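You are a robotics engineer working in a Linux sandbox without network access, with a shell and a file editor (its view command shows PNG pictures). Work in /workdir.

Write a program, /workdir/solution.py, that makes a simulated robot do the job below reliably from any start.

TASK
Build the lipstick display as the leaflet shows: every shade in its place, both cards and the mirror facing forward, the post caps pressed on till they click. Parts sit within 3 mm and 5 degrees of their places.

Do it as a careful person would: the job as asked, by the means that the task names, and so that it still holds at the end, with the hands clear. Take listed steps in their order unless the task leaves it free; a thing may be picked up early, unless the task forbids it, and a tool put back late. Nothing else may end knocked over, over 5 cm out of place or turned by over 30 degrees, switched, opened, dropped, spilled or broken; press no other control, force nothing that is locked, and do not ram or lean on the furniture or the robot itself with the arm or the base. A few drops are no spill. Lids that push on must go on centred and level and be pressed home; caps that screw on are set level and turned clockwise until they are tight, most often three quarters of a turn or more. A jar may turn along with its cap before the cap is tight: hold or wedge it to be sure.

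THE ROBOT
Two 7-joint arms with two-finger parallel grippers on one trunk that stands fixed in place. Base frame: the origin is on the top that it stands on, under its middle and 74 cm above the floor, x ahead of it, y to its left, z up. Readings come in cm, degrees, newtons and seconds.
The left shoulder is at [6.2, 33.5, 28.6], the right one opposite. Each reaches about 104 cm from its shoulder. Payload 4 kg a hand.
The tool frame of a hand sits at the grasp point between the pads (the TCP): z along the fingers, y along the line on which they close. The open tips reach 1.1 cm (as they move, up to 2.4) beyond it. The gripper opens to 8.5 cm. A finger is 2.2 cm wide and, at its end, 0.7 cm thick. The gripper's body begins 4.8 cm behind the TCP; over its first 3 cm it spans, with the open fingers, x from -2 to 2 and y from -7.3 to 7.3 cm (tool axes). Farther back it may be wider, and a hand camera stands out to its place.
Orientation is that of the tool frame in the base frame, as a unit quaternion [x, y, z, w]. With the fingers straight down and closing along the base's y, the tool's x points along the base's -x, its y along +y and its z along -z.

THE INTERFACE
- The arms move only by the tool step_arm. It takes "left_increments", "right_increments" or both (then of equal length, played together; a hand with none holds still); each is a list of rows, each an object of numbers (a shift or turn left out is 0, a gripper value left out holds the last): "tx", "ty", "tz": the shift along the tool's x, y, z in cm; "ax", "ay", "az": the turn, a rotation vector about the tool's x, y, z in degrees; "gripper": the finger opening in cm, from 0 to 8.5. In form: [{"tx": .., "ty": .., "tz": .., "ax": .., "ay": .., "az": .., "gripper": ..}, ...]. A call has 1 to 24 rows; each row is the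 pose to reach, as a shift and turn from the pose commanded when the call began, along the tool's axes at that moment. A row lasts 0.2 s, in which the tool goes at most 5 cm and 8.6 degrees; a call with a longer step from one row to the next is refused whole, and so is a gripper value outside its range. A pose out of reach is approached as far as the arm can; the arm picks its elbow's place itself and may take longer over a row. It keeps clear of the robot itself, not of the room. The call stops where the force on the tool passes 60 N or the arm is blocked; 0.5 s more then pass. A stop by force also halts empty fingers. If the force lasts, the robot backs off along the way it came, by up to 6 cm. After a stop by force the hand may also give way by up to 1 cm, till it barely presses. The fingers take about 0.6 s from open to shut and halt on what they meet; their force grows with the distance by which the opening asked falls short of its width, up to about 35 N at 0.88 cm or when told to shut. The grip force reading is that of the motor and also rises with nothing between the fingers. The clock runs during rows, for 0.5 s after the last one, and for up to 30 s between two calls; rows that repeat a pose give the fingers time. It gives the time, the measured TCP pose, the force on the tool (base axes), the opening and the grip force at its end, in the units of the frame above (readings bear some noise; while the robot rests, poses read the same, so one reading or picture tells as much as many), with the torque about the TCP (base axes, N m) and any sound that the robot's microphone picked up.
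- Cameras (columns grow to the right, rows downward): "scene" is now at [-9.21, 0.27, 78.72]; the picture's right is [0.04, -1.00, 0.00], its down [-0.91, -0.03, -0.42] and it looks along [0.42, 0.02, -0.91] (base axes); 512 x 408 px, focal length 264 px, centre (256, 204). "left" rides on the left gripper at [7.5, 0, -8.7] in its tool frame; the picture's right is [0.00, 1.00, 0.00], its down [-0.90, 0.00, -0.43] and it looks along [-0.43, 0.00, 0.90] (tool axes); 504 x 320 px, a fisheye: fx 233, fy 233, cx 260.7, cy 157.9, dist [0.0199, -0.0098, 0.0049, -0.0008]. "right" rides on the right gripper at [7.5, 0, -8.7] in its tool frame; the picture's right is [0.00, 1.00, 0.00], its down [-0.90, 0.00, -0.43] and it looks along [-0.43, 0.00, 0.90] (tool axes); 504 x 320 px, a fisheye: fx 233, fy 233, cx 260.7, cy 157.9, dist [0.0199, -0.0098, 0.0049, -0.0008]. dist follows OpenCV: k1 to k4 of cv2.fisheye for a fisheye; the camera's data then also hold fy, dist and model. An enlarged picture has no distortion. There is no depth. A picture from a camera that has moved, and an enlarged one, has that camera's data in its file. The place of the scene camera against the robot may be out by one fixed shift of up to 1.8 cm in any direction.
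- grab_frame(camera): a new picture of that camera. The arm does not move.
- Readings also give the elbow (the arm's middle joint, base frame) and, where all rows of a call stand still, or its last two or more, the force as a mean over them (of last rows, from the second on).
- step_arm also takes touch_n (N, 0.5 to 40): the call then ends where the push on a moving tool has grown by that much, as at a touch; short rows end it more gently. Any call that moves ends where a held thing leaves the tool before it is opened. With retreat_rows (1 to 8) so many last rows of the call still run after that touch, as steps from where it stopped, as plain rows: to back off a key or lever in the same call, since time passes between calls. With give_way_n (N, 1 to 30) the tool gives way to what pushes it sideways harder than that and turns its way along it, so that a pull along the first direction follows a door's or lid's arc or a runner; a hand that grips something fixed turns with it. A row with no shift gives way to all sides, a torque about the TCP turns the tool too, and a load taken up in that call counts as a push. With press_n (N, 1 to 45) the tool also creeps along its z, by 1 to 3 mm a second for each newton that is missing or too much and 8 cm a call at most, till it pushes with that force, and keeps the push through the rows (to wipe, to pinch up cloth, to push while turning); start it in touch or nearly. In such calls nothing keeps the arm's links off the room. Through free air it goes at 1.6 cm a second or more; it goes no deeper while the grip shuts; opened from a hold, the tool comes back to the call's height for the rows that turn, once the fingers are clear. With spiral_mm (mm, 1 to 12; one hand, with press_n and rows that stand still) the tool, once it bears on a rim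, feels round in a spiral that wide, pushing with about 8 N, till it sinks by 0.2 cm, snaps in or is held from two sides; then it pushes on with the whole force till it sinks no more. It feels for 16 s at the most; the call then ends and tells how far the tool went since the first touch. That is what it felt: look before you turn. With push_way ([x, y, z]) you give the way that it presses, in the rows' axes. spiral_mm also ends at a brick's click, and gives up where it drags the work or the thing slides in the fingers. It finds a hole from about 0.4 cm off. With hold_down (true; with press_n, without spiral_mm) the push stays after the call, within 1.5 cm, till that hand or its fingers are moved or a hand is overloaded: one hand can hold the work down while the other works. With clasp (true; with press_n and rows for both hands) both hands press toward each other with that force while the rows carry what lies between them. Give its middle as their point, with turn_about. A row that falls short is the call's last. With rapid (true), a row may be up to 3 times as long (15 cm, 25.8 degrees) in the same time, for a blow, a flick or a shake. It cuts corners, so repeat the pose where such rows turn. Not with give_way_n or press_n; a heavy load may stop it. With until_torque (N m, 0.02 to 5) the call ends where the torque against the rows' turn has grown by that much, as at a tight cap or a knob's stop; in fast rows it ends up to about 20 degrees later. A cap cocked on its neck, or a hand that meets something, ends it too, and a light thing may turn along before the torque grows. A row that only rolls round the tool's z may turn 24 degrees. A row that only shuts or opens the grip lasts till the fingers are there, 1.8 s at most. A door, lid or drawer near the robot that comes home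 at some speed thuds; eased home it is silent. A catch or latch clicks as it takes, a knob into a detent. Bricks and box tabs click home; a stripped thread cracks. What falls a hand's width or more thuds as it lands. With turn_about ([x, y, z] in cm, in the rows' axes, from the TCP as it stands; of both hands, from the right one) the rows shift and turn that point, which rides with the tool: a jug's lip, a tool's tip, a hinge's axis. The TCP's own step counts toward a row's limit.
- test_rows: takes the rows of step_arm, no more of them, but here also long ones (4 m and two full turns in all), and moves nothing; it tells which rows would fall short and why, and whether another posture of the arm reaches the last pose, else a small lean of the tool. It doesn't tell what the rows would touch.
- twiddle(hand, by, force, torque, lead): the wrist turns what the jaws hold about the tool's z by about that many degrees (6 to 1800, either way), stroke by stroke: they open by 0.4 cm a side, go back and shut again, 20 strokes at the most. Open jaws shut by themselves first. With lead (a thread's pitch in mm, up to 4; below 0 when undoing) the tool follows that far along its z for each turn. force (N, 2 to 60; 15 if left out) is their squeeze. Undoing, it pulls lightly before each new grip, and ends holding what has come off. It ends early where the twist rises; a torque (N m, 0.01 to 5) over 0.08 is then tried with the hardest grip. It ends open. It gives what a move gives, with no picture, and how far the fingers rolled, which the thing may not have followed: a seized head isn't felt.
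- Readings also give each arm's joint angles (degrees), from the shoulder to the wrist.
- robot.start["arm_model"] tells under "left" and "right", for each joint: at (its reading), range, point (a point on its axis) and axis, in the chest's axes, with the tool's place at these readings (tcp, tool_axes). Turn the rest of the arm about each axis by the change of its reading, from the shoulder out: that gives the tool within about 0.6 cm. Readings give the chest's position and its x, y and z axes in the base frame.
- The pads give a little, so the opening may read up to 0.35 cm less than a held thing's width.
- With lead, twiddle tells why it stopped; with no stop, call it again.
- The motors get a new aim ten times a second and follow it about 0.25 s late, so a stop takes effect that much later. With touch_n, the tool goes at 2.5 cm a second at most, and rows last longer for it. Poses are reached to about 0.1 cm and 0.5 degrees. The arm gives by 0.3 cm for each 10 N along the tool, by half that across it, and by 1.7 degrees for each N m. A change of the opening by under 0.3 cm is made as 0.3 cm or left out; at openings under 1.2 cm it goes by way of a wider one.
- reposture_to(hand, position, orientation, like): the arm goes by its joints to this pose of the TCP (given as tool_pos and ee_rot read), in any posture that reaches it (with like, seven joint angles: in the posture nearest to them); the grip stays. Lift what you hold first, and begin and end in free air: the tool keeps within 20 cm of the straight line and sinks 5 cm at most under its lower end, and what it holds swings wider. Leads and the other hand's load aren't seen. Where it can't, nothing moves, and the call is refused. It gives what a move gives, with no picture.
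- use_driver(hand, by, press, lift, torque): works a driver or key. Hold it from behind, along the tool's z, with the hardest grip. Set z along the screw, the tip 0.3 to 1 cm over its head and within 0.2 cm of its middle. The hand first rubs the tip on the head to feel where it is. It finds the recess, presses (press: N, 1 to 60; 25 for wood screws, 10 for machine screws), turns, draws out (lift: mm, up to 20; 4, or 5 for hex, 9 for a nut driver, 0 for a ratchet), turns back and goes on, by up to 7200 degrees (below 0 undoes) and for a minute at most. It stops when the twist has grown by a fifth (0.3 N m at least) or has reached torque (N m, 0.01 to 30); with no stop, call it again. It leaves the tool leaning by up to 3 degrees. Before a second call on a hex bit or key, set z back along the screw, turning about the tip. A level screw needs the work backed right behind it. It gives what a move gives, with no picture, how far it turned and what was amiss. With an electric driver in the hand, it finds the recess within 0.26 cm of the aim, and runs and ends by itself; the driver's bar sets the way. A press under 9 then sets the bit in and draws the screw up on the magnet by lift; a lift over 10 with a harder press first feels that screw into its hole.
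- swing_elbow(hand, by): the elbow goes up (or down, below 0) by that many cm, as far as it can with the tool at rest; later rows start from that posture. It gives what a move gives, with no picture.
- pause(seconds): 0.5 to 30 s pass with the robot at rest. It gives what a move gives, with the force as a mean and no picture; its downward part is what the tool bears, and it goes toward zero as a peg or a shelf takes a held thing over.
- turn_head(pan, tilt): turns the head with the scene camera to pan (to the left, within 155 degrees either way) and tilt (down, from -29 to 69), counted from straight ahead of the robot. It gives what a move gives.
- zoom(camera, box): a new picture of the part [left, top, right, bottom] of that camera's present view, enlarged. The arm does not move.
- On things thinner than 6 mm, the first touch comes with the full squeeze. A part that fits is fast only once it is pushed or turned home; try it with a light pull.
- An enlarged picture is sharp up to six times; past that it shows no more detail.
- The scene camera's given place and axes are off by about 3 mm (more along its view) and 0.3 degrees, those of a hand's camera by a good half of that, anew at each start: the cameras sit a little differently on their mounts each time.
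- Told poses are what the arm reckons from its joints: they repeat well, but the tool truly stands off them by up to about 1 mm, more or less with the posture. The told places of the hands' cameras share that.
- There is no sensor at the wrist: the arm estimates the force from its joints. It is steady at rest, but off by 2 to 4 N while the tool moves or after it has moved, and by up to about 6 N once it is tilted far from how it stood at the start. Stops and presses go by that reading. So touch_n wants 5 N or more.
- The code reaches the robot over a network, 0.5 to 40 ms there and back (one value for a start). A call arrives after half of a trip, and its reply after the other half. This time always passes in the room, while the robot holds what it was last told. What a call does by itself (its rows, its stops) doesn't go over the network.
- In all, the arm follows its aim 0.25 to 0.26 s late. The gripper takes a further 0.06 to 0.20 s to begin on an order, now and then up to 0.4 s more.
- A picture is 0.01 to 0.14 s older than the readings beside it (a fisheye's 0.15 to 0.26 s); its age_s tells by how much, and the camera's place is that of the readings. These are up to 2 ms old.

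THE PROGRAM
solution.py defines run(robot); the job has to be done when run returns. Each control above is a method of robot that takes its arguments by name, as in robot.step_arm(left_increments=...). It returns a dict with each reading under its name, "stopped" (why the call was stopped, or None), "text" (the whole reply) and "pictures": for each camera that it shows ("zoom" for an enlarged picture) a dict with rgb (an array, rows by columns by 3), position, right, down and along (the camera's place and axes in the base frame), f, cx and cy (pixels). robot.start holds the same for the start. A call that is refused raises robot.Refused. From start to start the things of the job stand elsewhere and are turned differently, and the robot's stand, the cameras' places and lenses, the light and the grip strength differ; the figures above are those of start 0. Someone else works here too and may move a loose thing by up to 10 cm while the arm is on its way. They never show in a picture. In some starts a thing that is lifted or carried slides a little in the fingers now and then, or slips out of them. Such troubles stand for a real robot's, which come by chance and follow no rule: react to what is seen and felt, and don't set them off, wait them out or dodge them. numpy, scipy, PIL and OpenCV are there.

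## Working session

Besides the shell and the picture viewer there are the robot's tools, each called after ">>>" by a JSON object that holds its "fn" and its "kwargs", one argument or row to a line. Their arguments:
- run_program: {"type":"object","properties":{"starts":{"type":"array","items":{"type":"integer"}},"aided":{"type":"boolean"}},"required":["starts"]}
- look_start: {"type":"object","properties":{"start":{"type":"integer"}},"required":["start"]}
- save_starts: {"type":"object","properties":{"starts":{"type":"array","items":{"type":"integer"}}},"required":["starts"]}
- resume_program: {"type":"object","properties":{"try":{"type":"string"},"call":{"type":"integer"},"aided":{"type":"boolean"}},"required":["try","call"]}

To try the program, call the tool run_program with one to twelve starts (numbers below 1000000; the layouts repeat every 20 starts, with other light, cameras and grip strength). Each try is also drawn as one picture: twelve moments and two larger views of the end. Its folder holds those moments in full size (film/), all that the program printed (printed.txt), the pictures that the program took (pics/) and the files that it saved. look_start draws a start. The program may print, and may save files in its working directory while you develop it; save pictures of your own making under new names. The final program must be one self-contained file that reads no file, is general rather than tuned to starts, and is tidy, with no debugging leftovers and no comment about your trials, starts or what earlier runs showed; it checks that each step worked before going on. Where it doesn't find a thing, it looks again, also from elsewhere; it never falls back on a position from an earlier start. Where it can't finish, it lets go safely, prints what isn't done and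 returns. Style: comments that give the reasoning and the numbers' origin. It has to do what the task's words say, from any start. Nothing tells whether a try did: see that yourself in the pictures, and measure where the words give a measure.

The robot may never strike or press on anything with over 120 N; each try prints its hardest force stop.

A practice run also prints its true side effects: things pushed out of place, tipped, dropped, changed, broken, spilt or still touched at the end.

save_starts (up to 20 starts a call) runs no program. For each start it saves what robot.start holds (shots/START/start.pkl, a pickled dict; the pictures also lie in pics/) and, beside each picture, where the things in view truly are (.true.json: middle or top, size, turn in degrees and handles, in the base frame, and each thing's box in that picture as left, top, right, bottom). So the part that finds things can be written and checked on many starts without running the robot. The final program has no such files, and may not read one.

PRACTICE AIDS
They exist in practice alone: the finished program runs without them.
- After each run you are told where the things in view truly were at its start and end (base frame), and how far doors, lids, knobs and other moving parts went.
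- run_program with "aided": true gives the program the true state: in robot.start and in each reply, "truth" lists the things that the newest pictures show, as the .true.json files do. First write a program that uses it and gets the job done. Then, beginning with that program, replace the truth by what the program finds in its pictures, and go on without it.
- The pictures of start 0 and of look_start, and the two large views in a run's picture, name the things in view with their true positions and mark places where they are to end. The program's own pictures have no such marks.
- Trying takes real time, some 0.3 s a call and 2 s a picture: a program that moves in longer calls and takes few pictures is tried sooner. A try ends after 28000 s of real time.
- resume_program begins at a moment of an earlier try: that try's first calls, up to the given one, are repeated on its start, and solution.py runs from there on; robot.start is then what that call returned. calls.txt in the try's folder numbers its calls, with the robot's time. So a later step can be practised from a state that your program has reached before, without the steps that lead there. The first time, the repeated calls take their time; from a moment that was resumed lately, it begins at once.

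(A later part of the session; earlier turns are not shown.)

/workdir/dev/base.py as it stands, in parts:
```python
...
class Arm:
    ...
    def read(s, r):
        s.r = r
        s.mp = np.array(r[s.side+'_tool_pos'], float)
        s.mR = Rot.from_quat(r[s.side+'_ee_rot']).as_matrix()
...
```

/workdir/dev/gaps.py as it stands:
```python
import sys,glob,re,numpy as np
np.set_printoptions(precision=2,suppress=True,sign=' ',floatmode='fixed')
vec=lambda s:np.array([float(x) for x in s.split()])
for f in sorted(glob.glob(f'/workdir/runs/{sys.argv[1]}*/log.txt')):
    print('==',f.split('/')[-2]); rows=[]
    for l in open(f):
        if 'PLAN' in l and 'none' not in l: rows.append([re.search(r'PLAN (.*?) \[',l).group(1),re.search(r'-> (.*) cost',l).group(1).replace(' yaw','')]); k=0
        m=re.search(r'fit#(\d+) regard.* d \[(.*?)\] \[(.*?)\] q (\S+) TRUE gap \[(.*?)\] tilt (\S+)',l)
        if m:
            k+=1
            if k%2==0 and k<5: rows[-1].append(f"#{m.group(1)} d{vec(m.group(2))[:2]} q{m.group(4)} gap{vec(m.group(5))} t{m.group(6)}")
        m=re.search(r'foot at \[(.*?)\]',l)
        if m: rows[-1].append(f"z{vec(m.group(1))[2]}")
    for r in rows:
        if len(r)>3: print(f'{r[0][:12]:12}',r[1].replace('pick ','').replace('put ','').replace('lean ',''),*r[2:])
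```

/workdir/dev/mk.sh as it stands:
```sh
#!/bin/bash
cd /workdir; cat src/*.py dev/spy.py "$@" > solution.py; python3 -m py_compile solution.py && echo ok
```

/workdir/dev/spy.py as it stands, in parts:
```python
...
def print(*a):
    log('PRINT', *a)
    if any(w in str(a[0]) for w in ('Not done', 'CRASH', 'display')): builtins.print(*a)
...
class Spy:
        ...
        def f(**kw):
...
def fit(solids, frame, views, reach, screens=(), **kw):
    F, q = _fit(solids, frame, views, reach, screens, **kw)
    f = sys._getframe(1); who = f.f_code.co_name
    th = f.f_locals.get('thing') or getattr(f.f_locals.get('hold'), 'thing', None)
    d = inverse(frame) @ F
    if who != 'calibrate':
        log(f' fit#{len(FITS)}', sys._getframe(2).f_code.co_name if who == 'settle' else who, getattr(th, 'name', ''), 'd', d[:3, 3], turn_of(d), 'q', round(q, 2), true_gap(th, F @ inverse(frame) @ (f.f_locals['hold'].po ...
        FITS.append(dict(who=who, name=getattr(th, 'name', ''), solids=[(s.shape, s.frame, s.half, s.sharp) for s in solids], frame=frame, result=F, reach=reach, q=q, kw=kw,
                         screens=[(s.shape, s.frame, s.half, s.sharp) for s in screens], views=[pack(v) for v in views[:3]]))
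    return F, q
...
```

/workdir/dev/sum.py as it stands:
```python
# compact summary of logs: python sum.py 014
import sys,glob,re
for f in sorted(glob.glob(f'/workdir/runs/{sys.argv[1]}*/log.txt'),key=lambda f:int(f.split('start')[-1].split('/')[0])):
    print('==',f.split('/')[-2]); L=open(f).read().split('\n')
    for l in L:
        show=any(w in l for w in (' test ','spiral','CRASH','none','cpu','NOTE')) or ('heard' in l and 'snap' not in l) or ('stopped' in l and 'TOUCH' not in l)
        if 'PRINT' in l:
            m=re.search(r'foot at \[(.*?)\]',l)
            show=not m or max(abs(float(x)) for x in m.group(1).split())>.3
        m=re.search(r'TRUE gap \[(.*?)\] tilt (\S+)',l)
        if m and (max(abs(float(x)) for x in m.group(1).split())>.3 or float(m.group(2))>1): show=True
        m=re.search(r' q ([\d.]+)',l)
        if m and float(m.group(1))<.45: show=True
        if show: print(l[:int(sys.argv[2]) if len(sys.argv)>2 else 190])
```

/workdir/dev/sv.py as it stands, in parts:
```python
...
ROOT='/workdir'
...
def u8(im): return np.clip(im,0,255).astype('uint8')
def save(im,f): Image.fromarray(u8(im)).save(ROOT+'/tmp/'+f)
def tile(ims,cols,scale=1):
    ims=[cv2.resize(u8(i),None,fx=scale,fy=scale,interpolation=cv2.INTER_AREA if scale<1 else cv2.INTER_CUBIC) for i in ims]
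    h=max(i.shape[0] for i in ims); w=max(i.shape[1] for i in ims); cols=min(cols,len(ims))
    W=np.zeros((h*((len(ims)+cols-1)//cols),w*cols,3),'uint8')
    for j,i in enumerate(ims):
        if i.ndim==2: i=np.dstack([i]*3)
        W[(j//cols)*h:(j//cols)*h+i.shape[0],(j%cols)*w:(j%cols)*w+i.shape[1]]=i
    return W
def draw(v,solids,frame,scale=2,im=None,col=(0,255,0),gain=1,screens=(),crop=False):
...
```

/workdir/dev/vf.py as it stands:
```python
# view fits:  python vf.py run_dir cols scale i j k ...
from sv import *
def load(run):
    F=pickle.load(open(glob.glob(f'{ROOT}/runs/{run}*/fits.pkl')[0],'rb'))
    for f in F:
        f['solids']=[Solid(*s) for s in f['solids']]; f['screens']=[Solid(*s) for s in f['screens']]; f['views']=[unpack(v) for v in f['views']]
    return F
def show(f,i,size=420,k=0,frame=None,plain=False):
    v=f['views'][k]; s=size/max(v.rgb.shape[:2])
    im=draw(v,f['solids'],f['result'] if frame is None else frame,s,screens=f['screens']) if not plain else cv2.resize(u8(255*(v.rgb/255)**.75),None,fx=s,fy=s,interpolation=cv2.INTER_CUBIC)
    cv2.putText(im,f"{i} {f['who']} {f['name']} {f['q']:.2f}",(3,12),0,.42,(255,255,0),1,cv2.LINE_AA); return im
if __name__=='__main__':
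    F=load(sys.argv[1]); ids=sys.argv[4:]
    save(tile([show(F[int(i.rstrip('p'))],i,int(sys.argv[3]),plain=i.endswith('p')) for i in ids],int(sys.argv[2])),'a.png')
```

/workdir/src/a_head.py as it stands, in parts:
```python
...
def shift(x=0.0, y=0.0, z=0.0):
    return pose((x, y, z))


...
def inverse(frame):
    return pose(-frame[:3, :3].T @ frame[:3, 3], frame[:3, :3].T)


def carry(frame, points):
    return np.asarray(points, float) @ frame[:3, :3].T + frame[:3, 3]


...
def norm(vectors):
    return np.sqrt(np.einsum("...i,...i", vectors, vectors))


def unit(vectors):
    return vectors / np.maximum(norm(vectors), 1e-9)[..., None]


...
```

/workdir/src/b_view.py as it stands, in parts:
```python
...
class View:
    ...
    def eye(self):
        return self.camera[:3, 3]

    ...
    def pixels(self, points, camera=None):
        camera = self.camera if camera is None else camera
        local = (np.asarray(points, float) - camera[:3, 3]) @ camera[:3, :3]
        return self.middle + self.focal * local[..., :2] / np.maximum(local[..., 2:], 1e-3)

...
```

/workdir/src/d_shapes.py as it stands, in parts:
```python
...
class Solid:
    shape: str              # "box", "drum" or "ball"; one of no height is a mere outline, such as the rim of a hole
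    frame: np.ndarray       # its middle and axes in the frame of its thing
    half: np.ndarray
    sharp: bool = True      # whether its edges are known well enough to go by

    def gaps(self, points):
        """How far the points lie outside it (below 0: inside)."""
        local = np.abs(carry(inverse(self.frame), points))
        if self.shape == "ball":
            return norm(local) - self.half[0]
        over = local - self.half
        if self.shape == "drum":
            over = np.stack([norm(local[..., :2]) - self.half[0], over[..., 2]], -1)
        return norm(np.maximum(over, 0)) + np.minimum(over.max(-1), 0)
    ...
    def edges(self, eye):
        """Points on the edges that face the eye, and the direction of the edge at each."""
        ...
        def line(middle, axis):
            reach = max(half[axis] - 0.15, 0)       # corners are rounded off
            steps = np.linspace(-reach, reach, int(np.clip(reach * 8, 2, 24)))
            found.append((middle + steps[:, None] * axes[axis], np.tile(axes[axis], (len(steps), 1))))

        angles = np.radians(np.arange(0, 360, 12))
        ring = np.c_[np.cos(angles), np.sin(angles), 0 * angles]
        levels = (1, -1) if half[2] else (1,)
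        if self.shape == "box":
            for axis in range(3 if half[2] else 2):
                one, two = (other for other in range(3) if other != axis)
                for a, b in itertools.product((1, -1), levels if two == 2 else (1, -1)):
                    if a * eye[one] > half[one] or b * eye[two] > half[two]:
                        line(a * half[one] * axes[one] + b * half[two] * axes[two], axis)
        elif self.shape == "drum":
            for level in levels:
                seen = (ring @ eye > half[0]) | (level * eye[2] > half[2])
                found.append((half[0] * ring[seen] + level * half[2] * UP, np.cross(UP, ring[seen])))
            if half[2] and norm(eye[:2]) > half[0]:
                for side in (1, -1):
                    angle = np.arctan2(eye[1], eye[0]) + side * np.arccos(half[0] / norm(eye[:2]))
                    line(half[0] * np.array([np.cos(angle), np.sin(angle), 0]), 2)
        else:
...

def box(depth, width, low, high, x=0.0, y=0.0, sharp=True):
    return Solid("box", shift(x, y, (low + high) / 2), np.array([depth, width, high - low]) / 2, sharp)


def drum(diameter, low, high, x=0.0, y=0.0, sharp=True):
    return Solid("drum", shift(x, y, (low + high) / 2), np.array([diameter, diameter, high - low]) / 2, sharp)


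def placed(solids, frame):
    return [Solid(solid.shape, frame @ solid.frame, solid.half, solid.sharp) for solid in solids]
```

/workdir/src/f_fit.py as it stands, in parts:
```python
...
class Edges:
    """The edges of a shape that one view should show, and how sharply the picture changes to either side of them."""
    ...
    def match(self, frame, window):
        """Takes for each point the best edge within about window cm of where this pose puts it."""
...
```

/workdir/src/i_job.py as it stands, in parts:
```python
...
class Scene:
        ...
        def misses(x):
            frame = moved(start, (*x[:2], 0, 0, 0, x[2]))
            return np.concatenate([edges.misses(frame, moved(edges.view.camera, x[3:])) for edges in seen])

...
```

```bash
cd /workdir && cat dev/sv.py; python3 dev/gaps.py 015; python3 dev/sum.py 015 170
```

```text
import pickle,glob,sys,os,json
import numpy as np, cv2
from PIL import Image
ROOT='/workdir'
def lib():
    g={}
    for f in sorted(glob.glob(ROOT+'/src/*.py')):
        exec(compile(open(f).read(),f,'exec'),g)
    return g
G=lib(); globals().update({k:v for k,v in G.items() if not k.startswith('__')})
def unpack(d):
    v=View.__new__(View); v.__dict__=dict(d); v.likenesses={}; return v
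def survey(n):
    f=glob.glob(f'{ROOT}/runs/0{"09" if n<10 else "10"}_start{n}/survey.pkl')[0]
    d=pickle.load(open(f,'rb')); T=[]
    for s,v,t in d:
        for o in t or []:
            if not any(o['name']==p['name'] and np.hypot(*np.subtract(o['centre'],p['centre'])[:2])<.5 for p in T): T.append(o)
    return [(s,unpack(v)) for s,v,t in d],T
def u8(im): return np.clip(im,0,255).astype('uint8')
def save(im,f): Image.fromarray(u8(im)).save(ROOT+'/tmp/'+f)
def tile(ims,cols,scale=1):
    ims=[cv2.resize(u8(i),None,fx=scale,fy=scale,interpolation=cv2.INTER_AREA if scale<1 else cv2.INTER_CUBIC) for i in ims]
    h=max(i.shape[0] for i in ims); w=max(i.shape[1] for i in ims); cols=min(cols,len(ims))
    W=np.zeros((h*((len(ims)+cols-1)//cols),w*cols,3),'uint8')
    for j,i in enumerate(ims):
        if i.ndim==2: i=np.dstack([i]*3)
        W[(j//cols)*h:(j//cols)*h+i.shape[0],(j%cols)*w:(j%cols)*w+i.shape[1]]=i
    return W
def draw(v,solids,frame,scale=2,im=None,col=(0,255,0),gain=1,screens=(),crop=False):
    if im is None: im=cv2.resize(u8(255*(np.clip(v.rgb/255*gain,0,1))**.75),None,fx=scale,fy=scale,interpolation=cv2.INTER_CUBIC)
    e=Edges(v,solids,frame,.1,screens)
    for p in e.pixels:
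        cv2.circle(im,tuple((((p+.5)*scale-.5)*16).astype(int)),14,col,-1,cv2.LINE_AA,4)
    if crop and len(e.pixels):
        lo=np.maximum((e.pixels.min(0)*scale-crop).astype(int),0); hi=(e.pixels.max(0)*scale+crop).astype(int)
        im=im[lo[1]:hi[1],lo[0]:hi[0]]
    return im
def rect(v,frame,x0,x1,y0,y1,z,res):
    xs=x1-(np.arange(int(round((x1-x0)/res)))+.5)*res; ys=y1-(np.arange(int(round((y1-y0)/res)))+.5)*res
    X,Y=np.meshgrid(xs,ys,indexing='ij')
    return cv2.remap(v.rgb,v.pixels(carry(frame,np.stack([X,Y,np.full_like(X,z)],-1))).astype('float32'),None,cv2.INTER_CUBIC)
np.set_printoptions(precision=3,suppress=True,linewidth=160)
== 015_start0
post         left 90 90 0 #19 d[ 0.00 -0.03] q0.58 gap[-0.02  0.02 -0.04] t0 #21 d[ 0.00 -0.01] q0.76 gap[ 0.10  0.05 -0.04] t0 z0.15
post         left -90 90 0 #27 d[-0.01 -0.03] q0.64 gap[ 0.04  0.02 -0.03] t0 #29 d[-0.02 -0.00] q0.59 gap[ 0.07  0.06 -0.42] t1 z1.04 z1.04 z2.29
== 015_start2
post         left 90 90 0 #19 d[-0.00 -0.05] q0.57 gap[-0.22  0.00 -0.01] t0 #21 d[-0.02 -0.00] q0.71 gap[-0.15 -0.01 -0.02] t0 z0.03
post         left -90 90 0 #27 d[-0.00 -0.01] q0.57 gap[-0.09  0.12 -0.01] t0 #29 d[-0.03 -0.00] q0.69 gap[-0.23  0.02 -0.01] t0 z2.99 z2.96 z2.94
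== 015_start5
post         left -90 -90 0 #21 d[-0.01  0.04] q0.67 gap[-0.16  0.11  0.01] t0 #23 d[-0.00  0.00] q0.74 gap[-0.14  0.10  0.02] t0 z-0.0
post         left -90 90 0 #29 d[-0.00 -0.02] q0.61 gap[-0.13  0.09 -0.00] t0 #31 d[-0.01 -0.01] q0.76 gap[-0.05 -0.01 -0.04] t0 z-0.0
header card  left -90 -90 0 #37 d[-0.01  0.05] q0.89 gap[-0.14  0.04  0.04] t0 #39 d[ 0.03  0.00] q0.92 gap[-0.12  0.04 -0.02] t0 z-0.02
gloss riser  left -44 90 0 #64 d[-0.04 -0.01] q0.8 gap[-0.09  0.06  0.01] t0 #66 d[ 0.01 -0.01] q0.85 gap[-0.06  0.07  0.05] t9
pink gloss   left -163 -180 0 #72 d[ 0.01  0.04] q0.64 gap[-0.01  0.09 -0.02] t1 #74 d[ 0.01 -0.01] q0.63 gap[-0.04  0.02  0.05] t1 z-0.02
orange gloss right -152 -180 0 #80 d[ 0.02  0.02] q0.69 gap[-0.07 -0.03 -0.01] t0 #82 d[ 0.01  0.02] q0.68 gap[-0.16  0.07 -0.02] t0 z0.05
red gloss    left 163 -180 0 #88 d[ 0.05 -0.00] q0.67 gap[-0.02  0.07 -0.01] t0 #90 d[ 0.01 -0.00] q0.71 gap[-0.02  0.02 -0.00] t0 z0.05
shade strip  left -90 -90 10 #105 d[-0.00  0.01] q0.95 gap[-0.12  0.03  0.00] t0 #107 d[-0.00 -0.01] q0.98 gap[-0.04  0.03 -0.05] t0 z-0.0
mirror       left -90 -90 20 #113 d[-0.02 -0.00] q0.83 gap[-0.08 -0.01 -0.03] t0 #115 d[-0.02  0.00] q0.91 gap[-0.13 -0.08 -0.03] t0 z0.03
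wand pot     left -150 -60 10 #121 d[ 0.00  0.01] q0.66 gap[-0.09  0.07  0.01] t0 #123 d[ 0.05  0.00] q0.66 gap[-0.09  0.08 -0.06] t0 z0.02
red lipstick left 165 150 0 #129 d[-0.03  0.02] q0.7 gap[-0.06  0.04  0.07] t0 #131 d[ 0.01  0.00] q0.68 gap[-0.05  0.03  0.10] t0 z-0.0
orange lipst left 150 60 20 #137 d[ 0.01  0.01] q0.66 gap[-0.03  0.03  0.06] t0 #139 d[ 0.09 -0.01] q0.68 gap[-0.20 -0.10  0.02] t0 z-0.01
pink lipstic left 105 60 10 #145 d[-0.14  0.01] q0.73 gap[-0.04  0.07  0.07] t0 #147 d[ 0.13  0.00] q0.68 gap[-0.12 -0.05  0.05] t0 z-0.02
purple lipst left 120 60 20 #153 d[ 0.00  0.01] q0.56 gap[ 0.07 -0.35  0.06] t0 #155 d[-0.22  0.01] q0.62 gap[-0.18 -0.10  0.09] t0 z-0.02
beige lipsti left 105 120 10 #161 d[-0.01 -0.01] q0.73 gap[-0.07  0.06  0.07] t1 #163 d[ 0.05  0.00] q0.7 gap[-0.04  0.08  0.10] t1 z-0.05
brown lipsti right -105 -60 0 #169 d[-0.03  0.05] q0.64 gap[-0.08  0.03  0.02] t0 #171 d[ 0.07  0.00] q0.68 gap[-0.15  0.06  0.06] t1 z0.01
== 015_start6
post         left 90 90 0 #19 d[-0.00 -0.05] q0.56 gap[-0.04  0.18  0.02] t0 #21 d[ 0.10  0.03] q0.71 gap[ 0.12  0.10  0.03] t0 z-0.0
post         left -90 90 0 #27 d[-0.01  0.04] q0.62 gap[ 0.01  0.16 -0.02] t0 #29 d[ 0.00 -0.01] q0.71 gap[ 0.11  0.02  0.03] t1 z-0.06
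header card  left -90 -90 0 #35 d[-0.01  0.01] q0.93 gap[ 0.07  0.12  0.02] t0 #37 d[ 0.01  0.01] q0.93 gap[ 0.03  0.05  0.07] t0 z-0.06
gloss riser  left 175 90 20 #62 d[-0.00  0.02] q0.7 gap[ 0.03  0.11  0.01] t0 #64 d[ 0.00 -0.00] q0.72 gap[ 0.10  0.11  0.09] t0 z-0.04
gloss riser  right -90 -90 0 #70 d[-0.02  0.07] q0.82 gap[-0.03  0.03 -0.00] t0 #72 d[-0.01 -0.02] q0.84 gap[ 0.03  0.05  0.06] t8
pink gloss   right -165 -180 10 #78 d[-0.01  0.01] q0.67 gap[ 0.13  0.08 -0.01] t0 #80 d[ 0.03 -0.01] q0.52 gap[ 0.14  0.09 -0.03] t0 z0.03
orange gloss right 171 -180 0 #86 d[-0.02  0.04] q0.68 gap[ 0.15  0.00 -0.00] t0 #88 d[ 0.01  0.01] q0.67 gap[ 0.14  0.04  0.02] t1 z-0.02
red gloss    right 155 -180 0 #94 d[ 0.07  0.05] q0.7 gap[ 0.11 -0.01  0.02] t1 #96 d[ 0.00 -0.00] q0.72 gap[ 0.14  0.07 -0.00] t0 z-0.04
shade strip  left -90 -90 0 #111 d[-0.24 -0.01] q0.83 gap[ 0.09 -0.11 -0.01] t0 #113 d[-0.10 -0.00] q0.86 gap[ 0.15 -0.32  0.06] t0 z-0.51
mirror       right -90 -90 20 #119 d[-0.02 -0.01] q0.82 gap[ 0.02  0.04  0.02] t0 #121 d[-0.00 -0.00] q0.9 gap[ 0.07 -0.04 -0.01] t0 z0.03
wand pot     left 90 -60 0 #127 d[ 0.01 -0.11] q0.69 gap[ 0.04 -0.10  0.01] t0 #129 d[ 0.00 -0.00] q0.63 gap[ 0.08  0.17 -0.05] t0 z0.0
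red lipstick left 150 120 10 #135 d[ 0.06  0.02] q0.64 gap[ 0.21  0.05  0.11] t0 #137 d[ 0.00 -0.01] q0.68 gap[ 0.17 -0.07  0.08] t0 z-0.02
orange lipst right -105 -120 10 #143 d[-0.02 -0.09] q0.73 gap[ 0.02 -0.00  0.00] t0 #145 d[ 0.02 -0.00] q0.67 gap[ 0.08  0.10  0.08] t1 z0.03
== 015_start0
[301 316s]  fit#26 regard post d [-0.28 -0.01  0.41] [-0.   0.6  0. ] q 0.72 TRUE gap [0.02 0.24 0.37] tilt 0 yaw -90.0
[309 327s]  fit#29 regard post d [-0.02 -0.    0.  ] [0. 0. 0.] q 0.59 TRUE gap [ 0.07  0.06 -0.42] tilt 1 yaw 90.0
[315 351s]  step l 4 {'press_n': 8, 'spiral_mm': 4} pos [ 38.96 -12.28  17.03] F [ 1.2 -6.6  9.2] w 1.99 35.1 | the left tool went since the first touch: [-0.15, 0.23, -0
[315 351s] PRINT post foot at [ 0.05 -0.03  1.04]
[318 354s]  fit#31 regard post d [ 0.13 -0.09 -0.59] [-0.    0.04 -0.  ] q 0.54 TRUE gap [ 0.19 -0.04 -1.59] tilt 3 yaw 92.0
[318 354s]  fit#32 regard post d [-0.07 -0.1   0.  ] [0. 0. 0.] q 0.46 TRUE gap [ 0.18 -0.1  -0.99] tilt 3 yaw 92.0
[319 354s]  fit#33 sight post d [-0.23  0.21  0.  ] [0. 0. 0.] q 0.42 
[323 362s]  step l 4 {'press_n': 8, 'spiral_mm': 4} pos [ 39.36 -12.38  17.05] F [1.2 2.4 1.2] w 1.99 34.7 | the left tool went since the first touch: [0.13, 0.15, -0.7] 
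[323 362s] PRINT post foot at [ 0.41 -0.14  1.04]
[326 364s]  fit#34 regard post d [-0.27  0.05 -0.56] [-0.  1.  0.] q 0.51 TRUE gap [ 0.15  0.02 -1.56] tilt 1 yaw 91.0
[326 364s]  fit#35 regard post d [0.16 0.04 0.  ] [0. 0. 0.] q 0.49 TRUE gap [ 0.14  0.01 -1.  ] tilt 1 yaw 91.0
[331 376s]  step l 4 {'press_n': 8, 'spiral_mm': 4} pos [ 39.65 -12.68  18.31] F [ 0.5  3.1 -0.4] w 1.99 35.2 | the left tool went since the first touch: [0.43, -0.03, -1
[331 376s] PRINT post foot at [0.53 0.06 2.29]
[333 378s] PRINT Not done: the post does not go in
[333 378s] cpu 32 MB 564
== 015_start2
[266 280s]  fit#18 regard post d [-0.24 -0.04  0.32] [ 0.    0.86 -0.  ] q 0.63 TRUE gap [-0.21 -0.14  0.31] tilt 0 yaw -90.0
[299 320s]  fit#26 regard post d [-0.14 -0.    0.25] [-0.   -0.88  0.  ] q 0.67 TRUE gap [-0.1   0.37  0.23] tilt 0 yaw -90.0
[312 353s]  step l 4 {'press_n': 8, 'spiral_mm': 4} pos [ 34.25 -17.68  19.09] F [0.5 0.6 7.6] w 2.01 34.9 | the left tool went since the first touch: [-0.02, -0.1, -0.04
[312 353s] PRINT post foot at [ 0.06 -0.09  2.99]
[315 355s]  fit#31 regard post d [-0.29 -0.    0.21] [ 0.    2.26 -0.  ] q 0.74 TRUE gap [-0.15 -0.12  0.2 ] tilt 2 yaw 90.0
[315 355s]  fit#32 regard post d [0.04 0.   0.  ] [0. 0. 0.] q 0.68 TRUE gap [-0.15 -0.15 -0.  ] tilt 2 yaw 90.0
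[321 377s]  step l 4 {'press_n': 8, 'spiral_mm': 4} pos [ 34.07 -17.54  19.07] F [ 0.7 -0.8  7.3] w 2.01 34.9 | the left tool went since the first touch: [-0.12, -0.02, -
[321 377s] PRINT post foot at [ 0.04 -0.17  2.96]
[324 379s]  fit#34 regard post d [-0.31  0.01  0.23] [0.  3.6 0. ] q 0.75 TRUE gap [-0.14 -0.08  0.25] tilt 3 yaw 90.0
[324 379s]  fit#35 regard post d [ 0.07 -0.    0.  ] [0. 0. 0.] q 0.61 TRUE gap [-0.16 -0.28  0.04] tilt 3 yaw 90.0
[329 402s]  step l 4 {'press_n': 8, 'spiral_mm': 4} pos [ 34.21 -17.65  19.02] F [2.  1.9 8.7] w 2.01 35.0 | the left tool went since the first touch: [0.05, -0.04, -0.03
[329 402s] PRINT post foot at [ 0.16 -0.01  2.94]
[331 404s] PRINT Not done: the post does not go in
[331 404s] cpu 31 MB 592
== 015_start5
[223 224s]  fit#12 spot wand pot d [-0.71 -0.75  0.  ] [0. 0. 0.] q 0.58 TRUE gap [0.11 0.35 0.  ] tilt 0 yaw 89.0
[223 224s]  fit#13 spot wand pot d [ 0.83 -0.61  0.  ] [0. 0. 0.] q 0.46 TRUE gap [0.17 1.41 0.  ] tilt 0 yaw 89.0
[223 224s]  fit#14 spot wand pot d [0. 0. 0.] [0. 0. 0.] q 0.0 TRUE gap [-44.   66.6   0. ] tilt 0 yaw 89.0
[247 266s]  fit#22 regard post d [-0.24 -0.02  0.35] [0.   0.61 0.  ] q 0.75 TRUE gap [-0.11  0.27  0.37] tilt 0 yaw -91.0
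[313 341s]  fit#38 regard header card d [ 0.48  0.   -0.11] [-0.   -1.65 -0.  ] q 0.95 TRUE gap [-0.13 -0.38 -0.25] tilt 0 yaw -90.0
[314 341s]  fit#40 sight header card d [0. 0. 0.] [0. 0. 0.] q 0.0 
[441 496s]  fit#65 regard gloss riser d [-0.01 -0.01  0.01] [ 0.   -0.04 -0.  ] q 0.86 TRUE gap [-0.06  0.07  0.06] tilt 9 yaw -90.0
[441 496s]  fit#66 regard gloss riser d [ 0.01 -0.01  0.  ] [0. 0. 0.] q 0.85 TRUE gap [-0.06  0.07  0.05] tilt 9 yaw -90.0
[472 530s]  fit#73 regard pink gloss d [-0.21 -0.03  0.28] [ 0.    0.44 -0.  ] q 0.7 TRUE gap [ 0.12 -0.    0.33] tilt 1 yaw -90.0
[614 694s]  fit#104 regard shade strip d [-0.04  0.01  0.59] [ 0.   -0.27 -0.  ] q 0.96 TRUE gap [-0.11 -0.    0.57] tilt 0 yaw -90.0
[808 900s]  fit#151 take purple lipstick d [-0.14  0.19  0.  ] [0. 0. 0.] q 0.58 TRUE gap [ 0.08 -0.33  0.05] tilt 0 yaw 21.0
[812 902s]  fit#152 regard purple lipstick d [-0.03  0.02  0.19] [ 0.   1.5 -0. ] q 0.71 TRUE gap [ 0.07 -0.35  0.24] tilt 0 yaw 21.0
[812 902s]  fit#153 regard purple lipstick d [0.   0.01 0.  ] [0. 0. 0.] q 0.56 TRUE gap [ 0.07 -0.35  0.06] tilt 0 yaw 21.0
[909 1028s] PRINT The display is built.
[909 1028s] cpu 46 MB 603
== 015_start6
[269 280s]  fit#18 regard post d [-0.51 -0.02  0.47] [0.  1.8 0. ] q 0.65 TRUE gap [-0.01 -0.11  0.49] tilt 0 yaw -92.0
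[302 318s]  fit#26 regard post d [-0.14  0.03  0.25] [-0.   -1.03  0.  ] q 0.71 TRUE gap [0.02 0.44 0.23] tilt 0 yaw -90.0
[310 329s]  fit#28 regard post d [-0.38 -0.    0.47] [-0.    1.02 -0.  ] q 0.81 TRUE gap [ 0.11 -0.23  0.49] tilt 1 yaw 90.0
[344 366s]  fit#38 sight header card d [0. 0. 0.] [0. 0. 0.] q 0.0 
[445 490s] PLAN gloss riser [16.98 48.87  0.  ] yaw 84.7 tilt 0.0 none
[525 584s]  fit#71 regard gloss riser d [ 0.01 -0.02 -0.02] [ 0.   -0.03 -0.  ] q 0.85 TRUE gap [0.03 0.04 0.04] tilt 8 yaw -90.0
[525 584s]  fit#72 regard gloss riser d [-0.01 -0.02  0.  ] [0. 0. 0.] q 0.84 TRUE gap [0.03 0.05 0.06] tilt 8 yaw -90.0
[548 607s]  fit#77 regard pink gloss d [-0.08 -0.01  0.14] [ 0.   -1.25 -0.  ] q 0.74 TRUE gap [0.33 0.11 0.11] tilt 0 yaw -74.0
[557 619s]  fit#81 sight pink gloss d [0. 0. 0.] [0. 0. 0.] q 0.0 
[589 656s]  fit#87 regard orange gloss d [-0.23 -0.02  0.3 ] [-0.   0.6 -0. ] q 0.75 TRUE gap [0.31 0.01 0.33] tilt 1 yaw -90.0
[614 680s]  fit#93 regard red gloss d [-0.3   0.01  0.3 ] [-0.   0.5  0. ] q 0.73 TRUE gap [ 0.27 -0.14  0.32] tilt 1 yaw -119.0
[622 691s]  fit#95 regard red gloss d [-0.24 -0.04  0.3 ] [ 0.    0.81 -0.  ] q 0.73 TRUE gap [0.32 0.04 0.3 ] tilt 0 yaw -89.0
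[699 774s]  fit#112 regard shade strip d [ 0.1   0.   -0.08] [0.   1.57 0.  ] q 0.91 TRUE gap [ 0.15 -0.4   0.1 ] tilt 0 yaw -90.0
[699 774s]  fit#113 regard shade strip d [-0.1 -0.   0. ] [0. 0. 0.] q 0.86 TRUE gap [ 0.15 -0.32  0.06] tilt 0 yaw -90.0
[705 788s]  step l 4 {'press_n': 8, 'spiral_mm': 4} pos [20.55  3.47  5.48] F [-0.5 -0.4 -1.8] w 0.28 39.2 | the left tool went since the first touch: [-0.09, 0.3, -0.56]
[705 788s] PRINT shade strip foot at [-0.07  0.79 -0.51]
[849 967s]  fit#142 regard orange lipstick d [-0.19 -0.09  0.35] [ 0.    0.37 -0.  ] q 0.8 TRUE gap [0.05 0.12 0.38] tilt 0 yaw 10.0
[874 1003s] PRINT Not done: the left arm finds no free way
[874 1003s] cpu 50 MB 568
```

View /workdir/runs/015_start5/film.png

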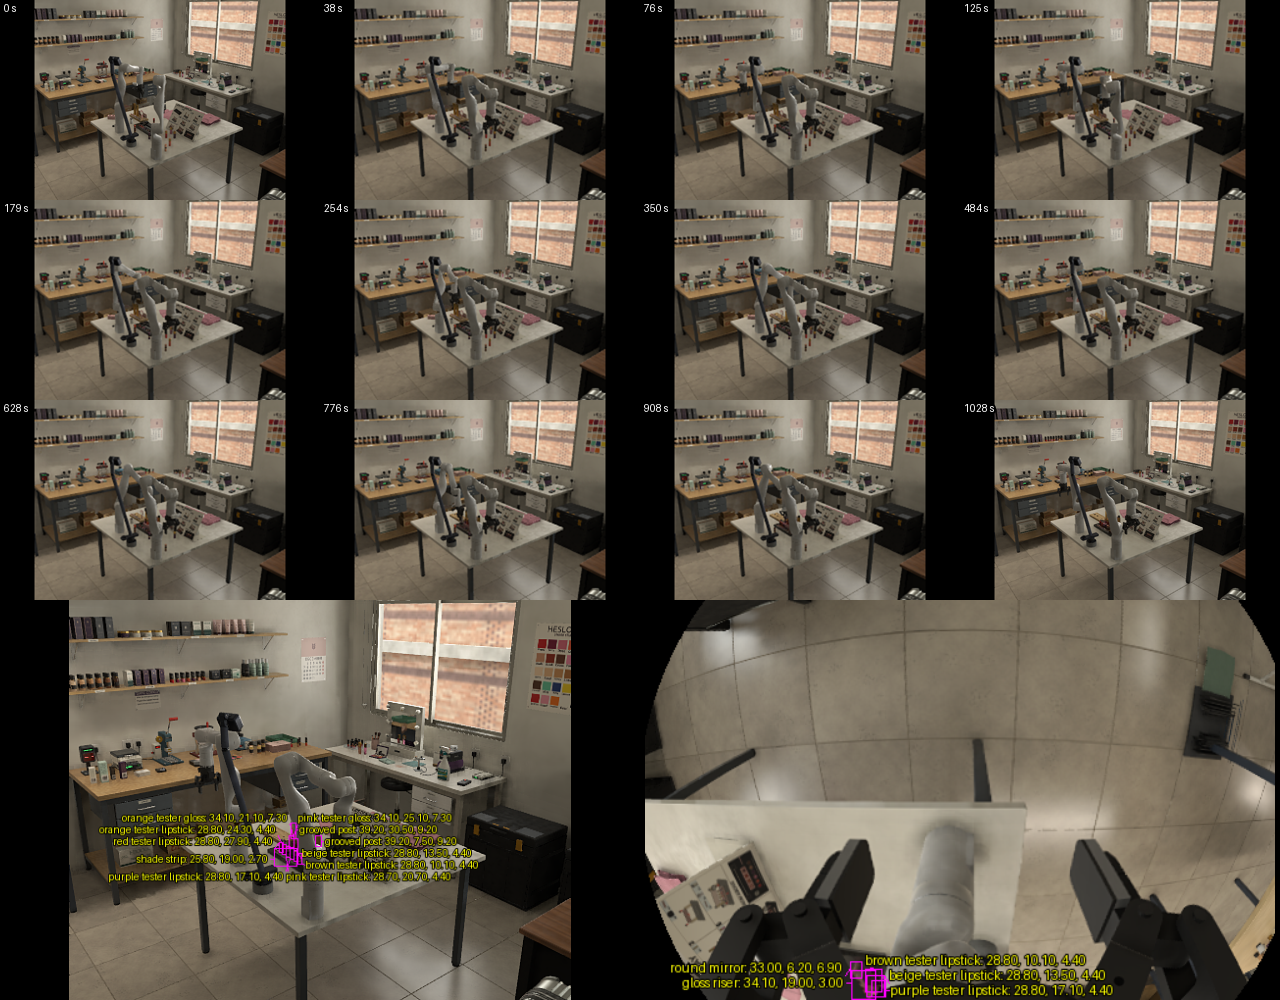

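```bash
cd /workdir/dev && cat > t1.py <<'E'
from vf import *
F2=load('015_start2'); F6=load('015_start6')
ims=[show(F2[29],29,620,plain=True),show(F2[29],29,620),show(F6[111],111,620,plain=True),show(F6[113],113,620,plain=True),show(F6[113],113,620)]
print([i.shape for i in ims],[F2[29]['views'][0].rgb.shape,F2[29]['views'][0].focal,F6[113]['views'][0].rgb.shape,F6[113]['views'][0].focal])
save(np.hstack([cv2.copyMakeBorder(i,0,620-i.shape[0],0,4,0) for i in ims]),'a.png')
E
python3 t1.py
```

```text
[(620, 620, 3), (620, 620, 3), (620, 620, 3), (620, 620, 3), (620, 620, 3)] [(504, 504, 3), 632.8, (504, 504, 3), 394.7]
```

View /workdir/tmp/a.png

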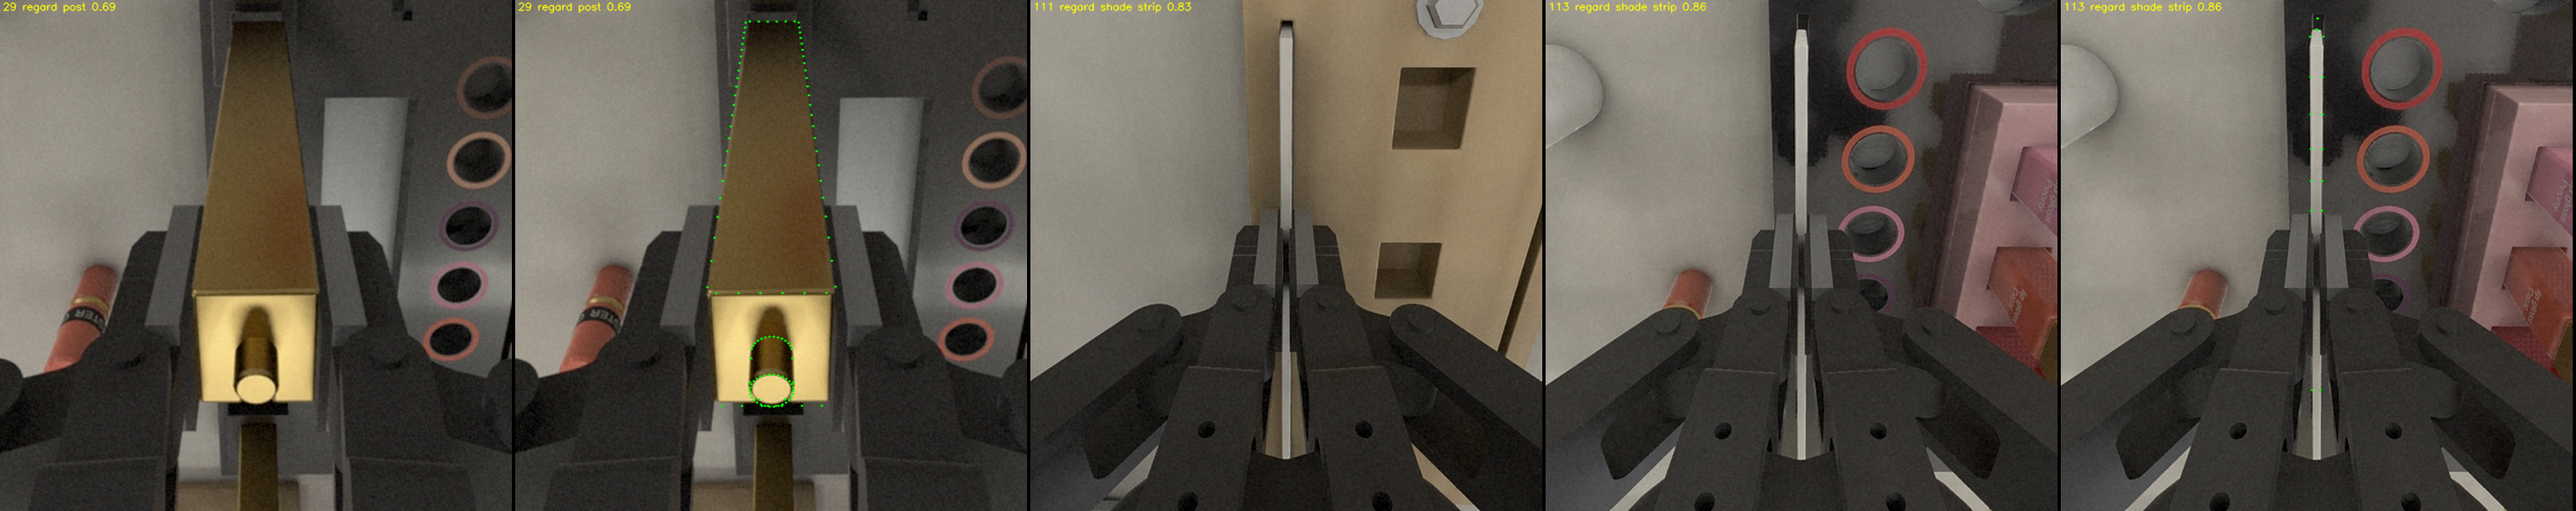

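```bash
cd /workdir/dev && cat > t1.py <<'E'
from vf import *
F2=load('015_start2'); F5=load('015_start5')
def crop(f,k,pts,half,size=400,frame=None,dots=False):
    v=f['views'][k]; F=f['result'] if frame is None else frame
    c=v.pixels(carry(F,pts)); s=v.focal/norm(carry(F,pts)-v.eye)*half
    M=np.array([[2*s/size,0,c[0]-s],[0,2*s/size,c[1]-s]])
    im=cv2.warpAffine(v.rgb,M,(size,size),flags=cv2.INTER_CUBIC|cv2.WARP_INVERSE_MAP)
    return u8(255*(im/255)**.65)
if __name__=='__main__':
  ims=[crop(F2[21],0,[0,0,16],1.7),crop(F2[29],0,[1.2,0,0],1.7),crop(F2[21],0,[1.2,0,0],1.7),crop(F5[23],0,[1.2,0,0],1.7),
     crop(F5[82],0,[0,0,7.3],1.7),crop(F5[80],0,[1,0,0.5],1.7),crop(F5[129],0,[0,0,6.8],1.7),crop(F5[129],0,[1,0,1],2.2)]
  save(tile(ims,4),'a.png')
E
python3 t1.py
```

```text
(no output)
```

View /workdir/tmp/a.png

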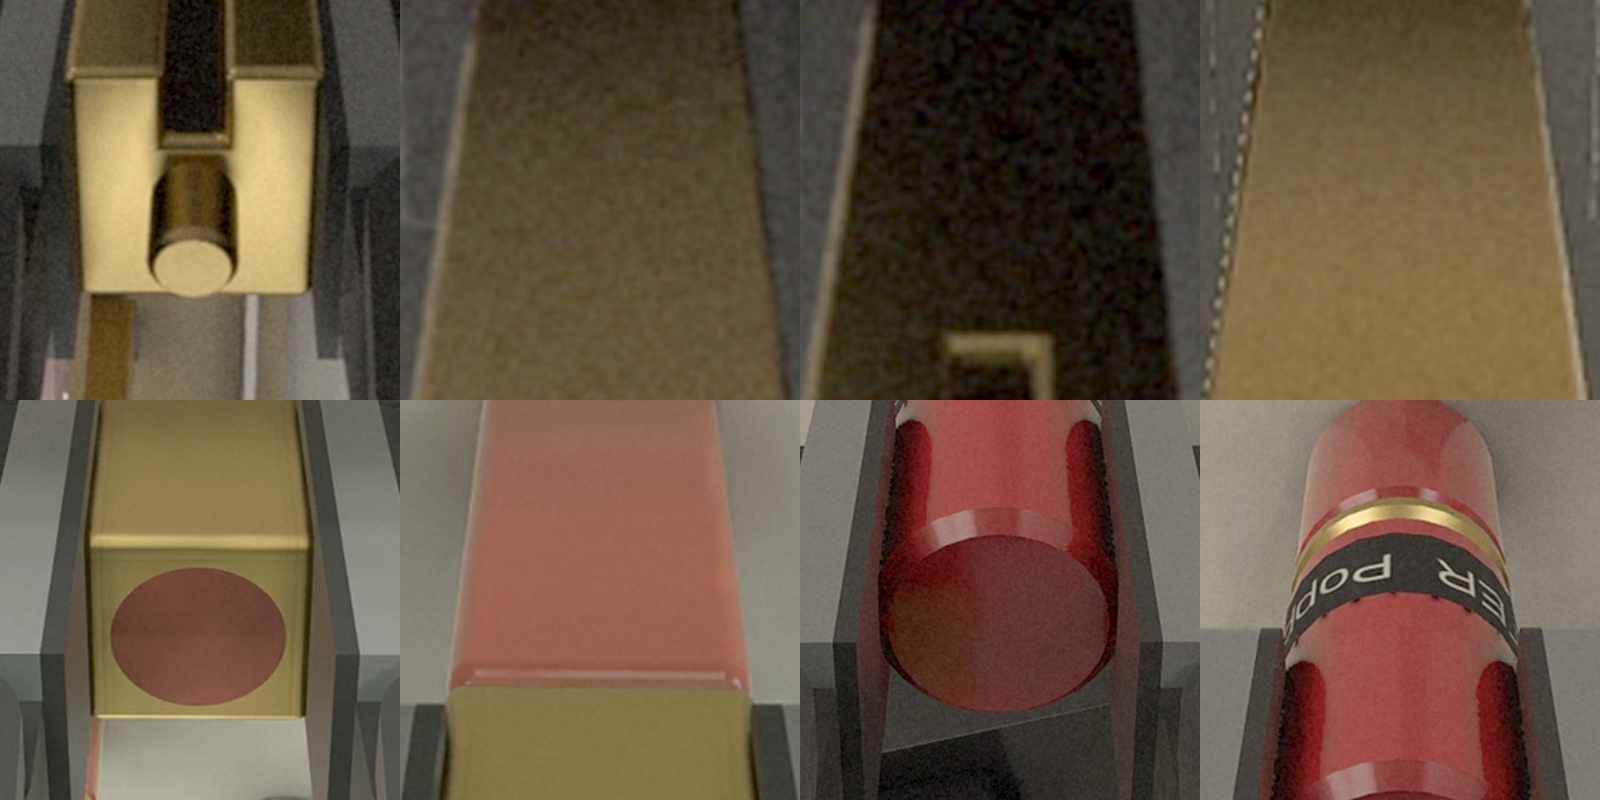

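```bash
cd /workdir && cp -r src tmp/src_v3 && python3 - <<'E'
import re
p='src/d_shapes.py'; s=open(p).read()
s=s.replace('''    sharp: bool = True      # whether its edges are known well enough to go by
''','''    sharp: bool = True      # whether its edges are known well enough to go by
    bevel: float = 0.0      # the radius to which a box's edges are rounded
''')
s=s.replace('''            reach = max(half[axis] - 0.15, 0)       # corners are rounded off
            steps = np.linspace(-reach, reach, int(np.clip(reach * 8, 2, 24)))
''','''            reach = max(half[axis] - 0.15, half[axis] / 3)      # corners are rounded off
            steps = np.linspace(-reach, reach, 8 if reach < 3 else 16)
''')
s=s.replace('''                    if a * eye[one] > half[one] or b * eye[two] > half[two]:
                        line(a * half[one] * axes[one] + b * half[two] * axes[two], axis)
''','''                    faces = int(a * eye[one] > half[one]) + int(b * eye[two] > half[two])
                    outward = a * axes[one] + b * axes[two]
                    core = outward * (half - self.bevel)
                    if faces == 1:      # an outline lies where the line of sight grazes the rounding
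                        graze = np.cross(axes[axis], eye - core)
                        outward = graze * np.sign(graze @ outward)
                    if faces:
                        line(core + self.bevel * unit(outward), axis)
''')
s=s.replace('''def box(depth, width, low, high, x=0.0, y=0.0, sharp=True):
    return Solid("box", shift(x, y, (low + high) / 2), np.array([depth, width, high - low]) / 2, sharp)''','''def box(depth, width, low, high, x=0.0, y=0.0, sharp=True, bevel=0.0):
    return Solid("box", shift(x, y, (low + high) / 2), np.array([depth, width, high - low]) / 2, sharp, bevel)''')
s=s.replace('''solid.half, solid.sharp) for solid in solids]''','''solid.half, solid.sharp, solid.bevel) for solid in solids]''')
open(p,'w').write(s)
p='dev/spy.py'; s=open(p).read()
s=s.replace("(s.shape, s.frame, s.half, s.sharp)","(s.shape, s.frame, s.half, s.sharp, s.bevel)"); open(p,'w').write(s)
E
cd dev && cat > bundle.py <<'E'
from vf import *
def gather(runs,word,model,rest=True):
    """views of a thing at rest: (view, thing frame, screens)"""
    out=[]
    for r in runs:
        for d in sorted(glob.glob(f'{ROOT}/runs/{r}*/')):
            who={int(m[0]):m[1] for m in __import__('re').findall(r'fit#(\d+) (\w+)',open(d+'log.txt').read())}
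            F=load(d.split('/')[-2])
            for i,f in enumerate(F):
                if f['name'].endswith(word) and who.get(i) in('take','let_go') and f['q']>.45:
                    T=f['result']@f['solids'][0].frame@inverse(model)
                    out.append((f['views'][0],T,f['screens'],who[i]))
    return out
def bundle(make,x0,data,steps=(.08,.05,.03,.03),names='',hold=()):
    x=np.array(x0,float); T=[d[1] for d in data]; freei=[i for i in range(len(x)) if i not in hold]
    for w in steps:
        S=make(x); H=np.zeros((len(freei),)*2); g=np.zeros(len(freei)); qs=[]; allr=[]
        for k,(v,_,scr,_) in enumerate(data):
            T[k],q=fit(S,T[k],[v],(.12,.12,0,0,0,1.5*(S[0].shape=='box')),scr); qs.append(q)
            e=Edges(v,S,T[k],.3,scr)
            if len(e.points)<10: continue
            e.match(T[k],w); eye=carry(inverse(T[k]),v.eye)
            P=lambda x:np.vstack([s.edges(eye)[0] for s in make(x) if s.sharp])
            P0=P(x); idx=np.array([norm(P0-p).argmin() for p in e.points]); r=e.misses(T[k]); J=[]; keep=e.points
            for i in freei:
                dx=np.zeros(len(x)); dx[i]=1e-4; P1=P(x+dx)
                if len(P1)!=len(P0): J.append(0*r); continue
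                e.points=P1[idx]; J.append((e.misses(T[k])-r)/1e-4)
            e.points=keep
            N=[(e.misses(T[k]@shift(*d))-r)/1e-4 for d in np.eye(3)[:2]*1e-4]
            W=(1+(r/.015)**2)**-.25; J=np.array(J).T*W[:,None]; N=np.array(N).T*W[:,None]; r2=r*W
            Q=np.linalg.qr(N)[0]; J=J-Q@(Q.T@J); H+=J.T@J; g+=J.T@r2; allr.append(r)
        x[freei]-=np.linalg.solve(H+np.eye(len(H))*.5,g)
    print(names); print(x,'q',np.mean(qs).round(3),'min',np.min(qs).round(2),'med',np.median(abs(np.concatenate(allr))).round(4),len(data))
    return x,T
def worths(S,data,T):
    tot={}
    for (v,_,scr,_),F in zip(data,T):
        for i,s in enumerate(S):
            if not s.sharp: continue
            e=Edges(v,[s],F,.2,list(scr)+placed(S,F))
            if len(e.points): e.match(F,.03); tot.setdefault(i,[]).append(e.worth.mean())
    print({i:round(float(np.mean(w)),2) for i,w in tot.items()})
E
cat > t2.py <<'E'
from bundle import *
D=gather(['014','015'],'lipstick',shift(z=3.55))
mk=lambda x:[drum(x[0],x[4],x[1]),drum(x[2],x[3],x[3]),drum((x[0]+x[2])/2,x[1],x[3],sharp=False),drum(x[5],0,x[6]),drum(x[0],x[7],x[7]),drum(x[0],x[8],x[8]),drum(x[0],x[9],x[9])]
x,T=bundle(mk,[2.1,7.0,1.85,7.2,3.0,2.0,2.9,3.3,3.6,4.8],D,steps=(.15,.1,.08,.05,.03,.03),names='D shoulder Dtop top capfoot Dlow lowtop band label label')
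worths(mk(x),D,T)
pick=[0,2,3,5,8,11,14,17]
save(tile([draw(D[i][0],mk(x),T[i],.9,screens=D[i][2]) for i in pick],4),'a.png')
E
time python3 t2.py
```

```text
Traceback (most recent call last):
  File "/workdir/dev/t2.py", line 2, in <module>
    D=gather(['014','015'],'lipstick',shift(z=3.55))
  File "/workdir/dev/bundle.py", line 8, in gather
    F=load(d.split('/')[-2])
  File "/workdir/dev/vf.py", line 4, in load
    F=pickle.load(open(glob.glob(f'{ROOT}/runs/{run}*/fits.pkl')[0],'rb'))
                       ~~~~~~~~~~~~~~~~~~~~~~~~~~~~~~~~~~~~~~~~~^^^
IndexError: list index out of range

real	0m0.991s
user	0m0.681s
sys	0m0.260s
```

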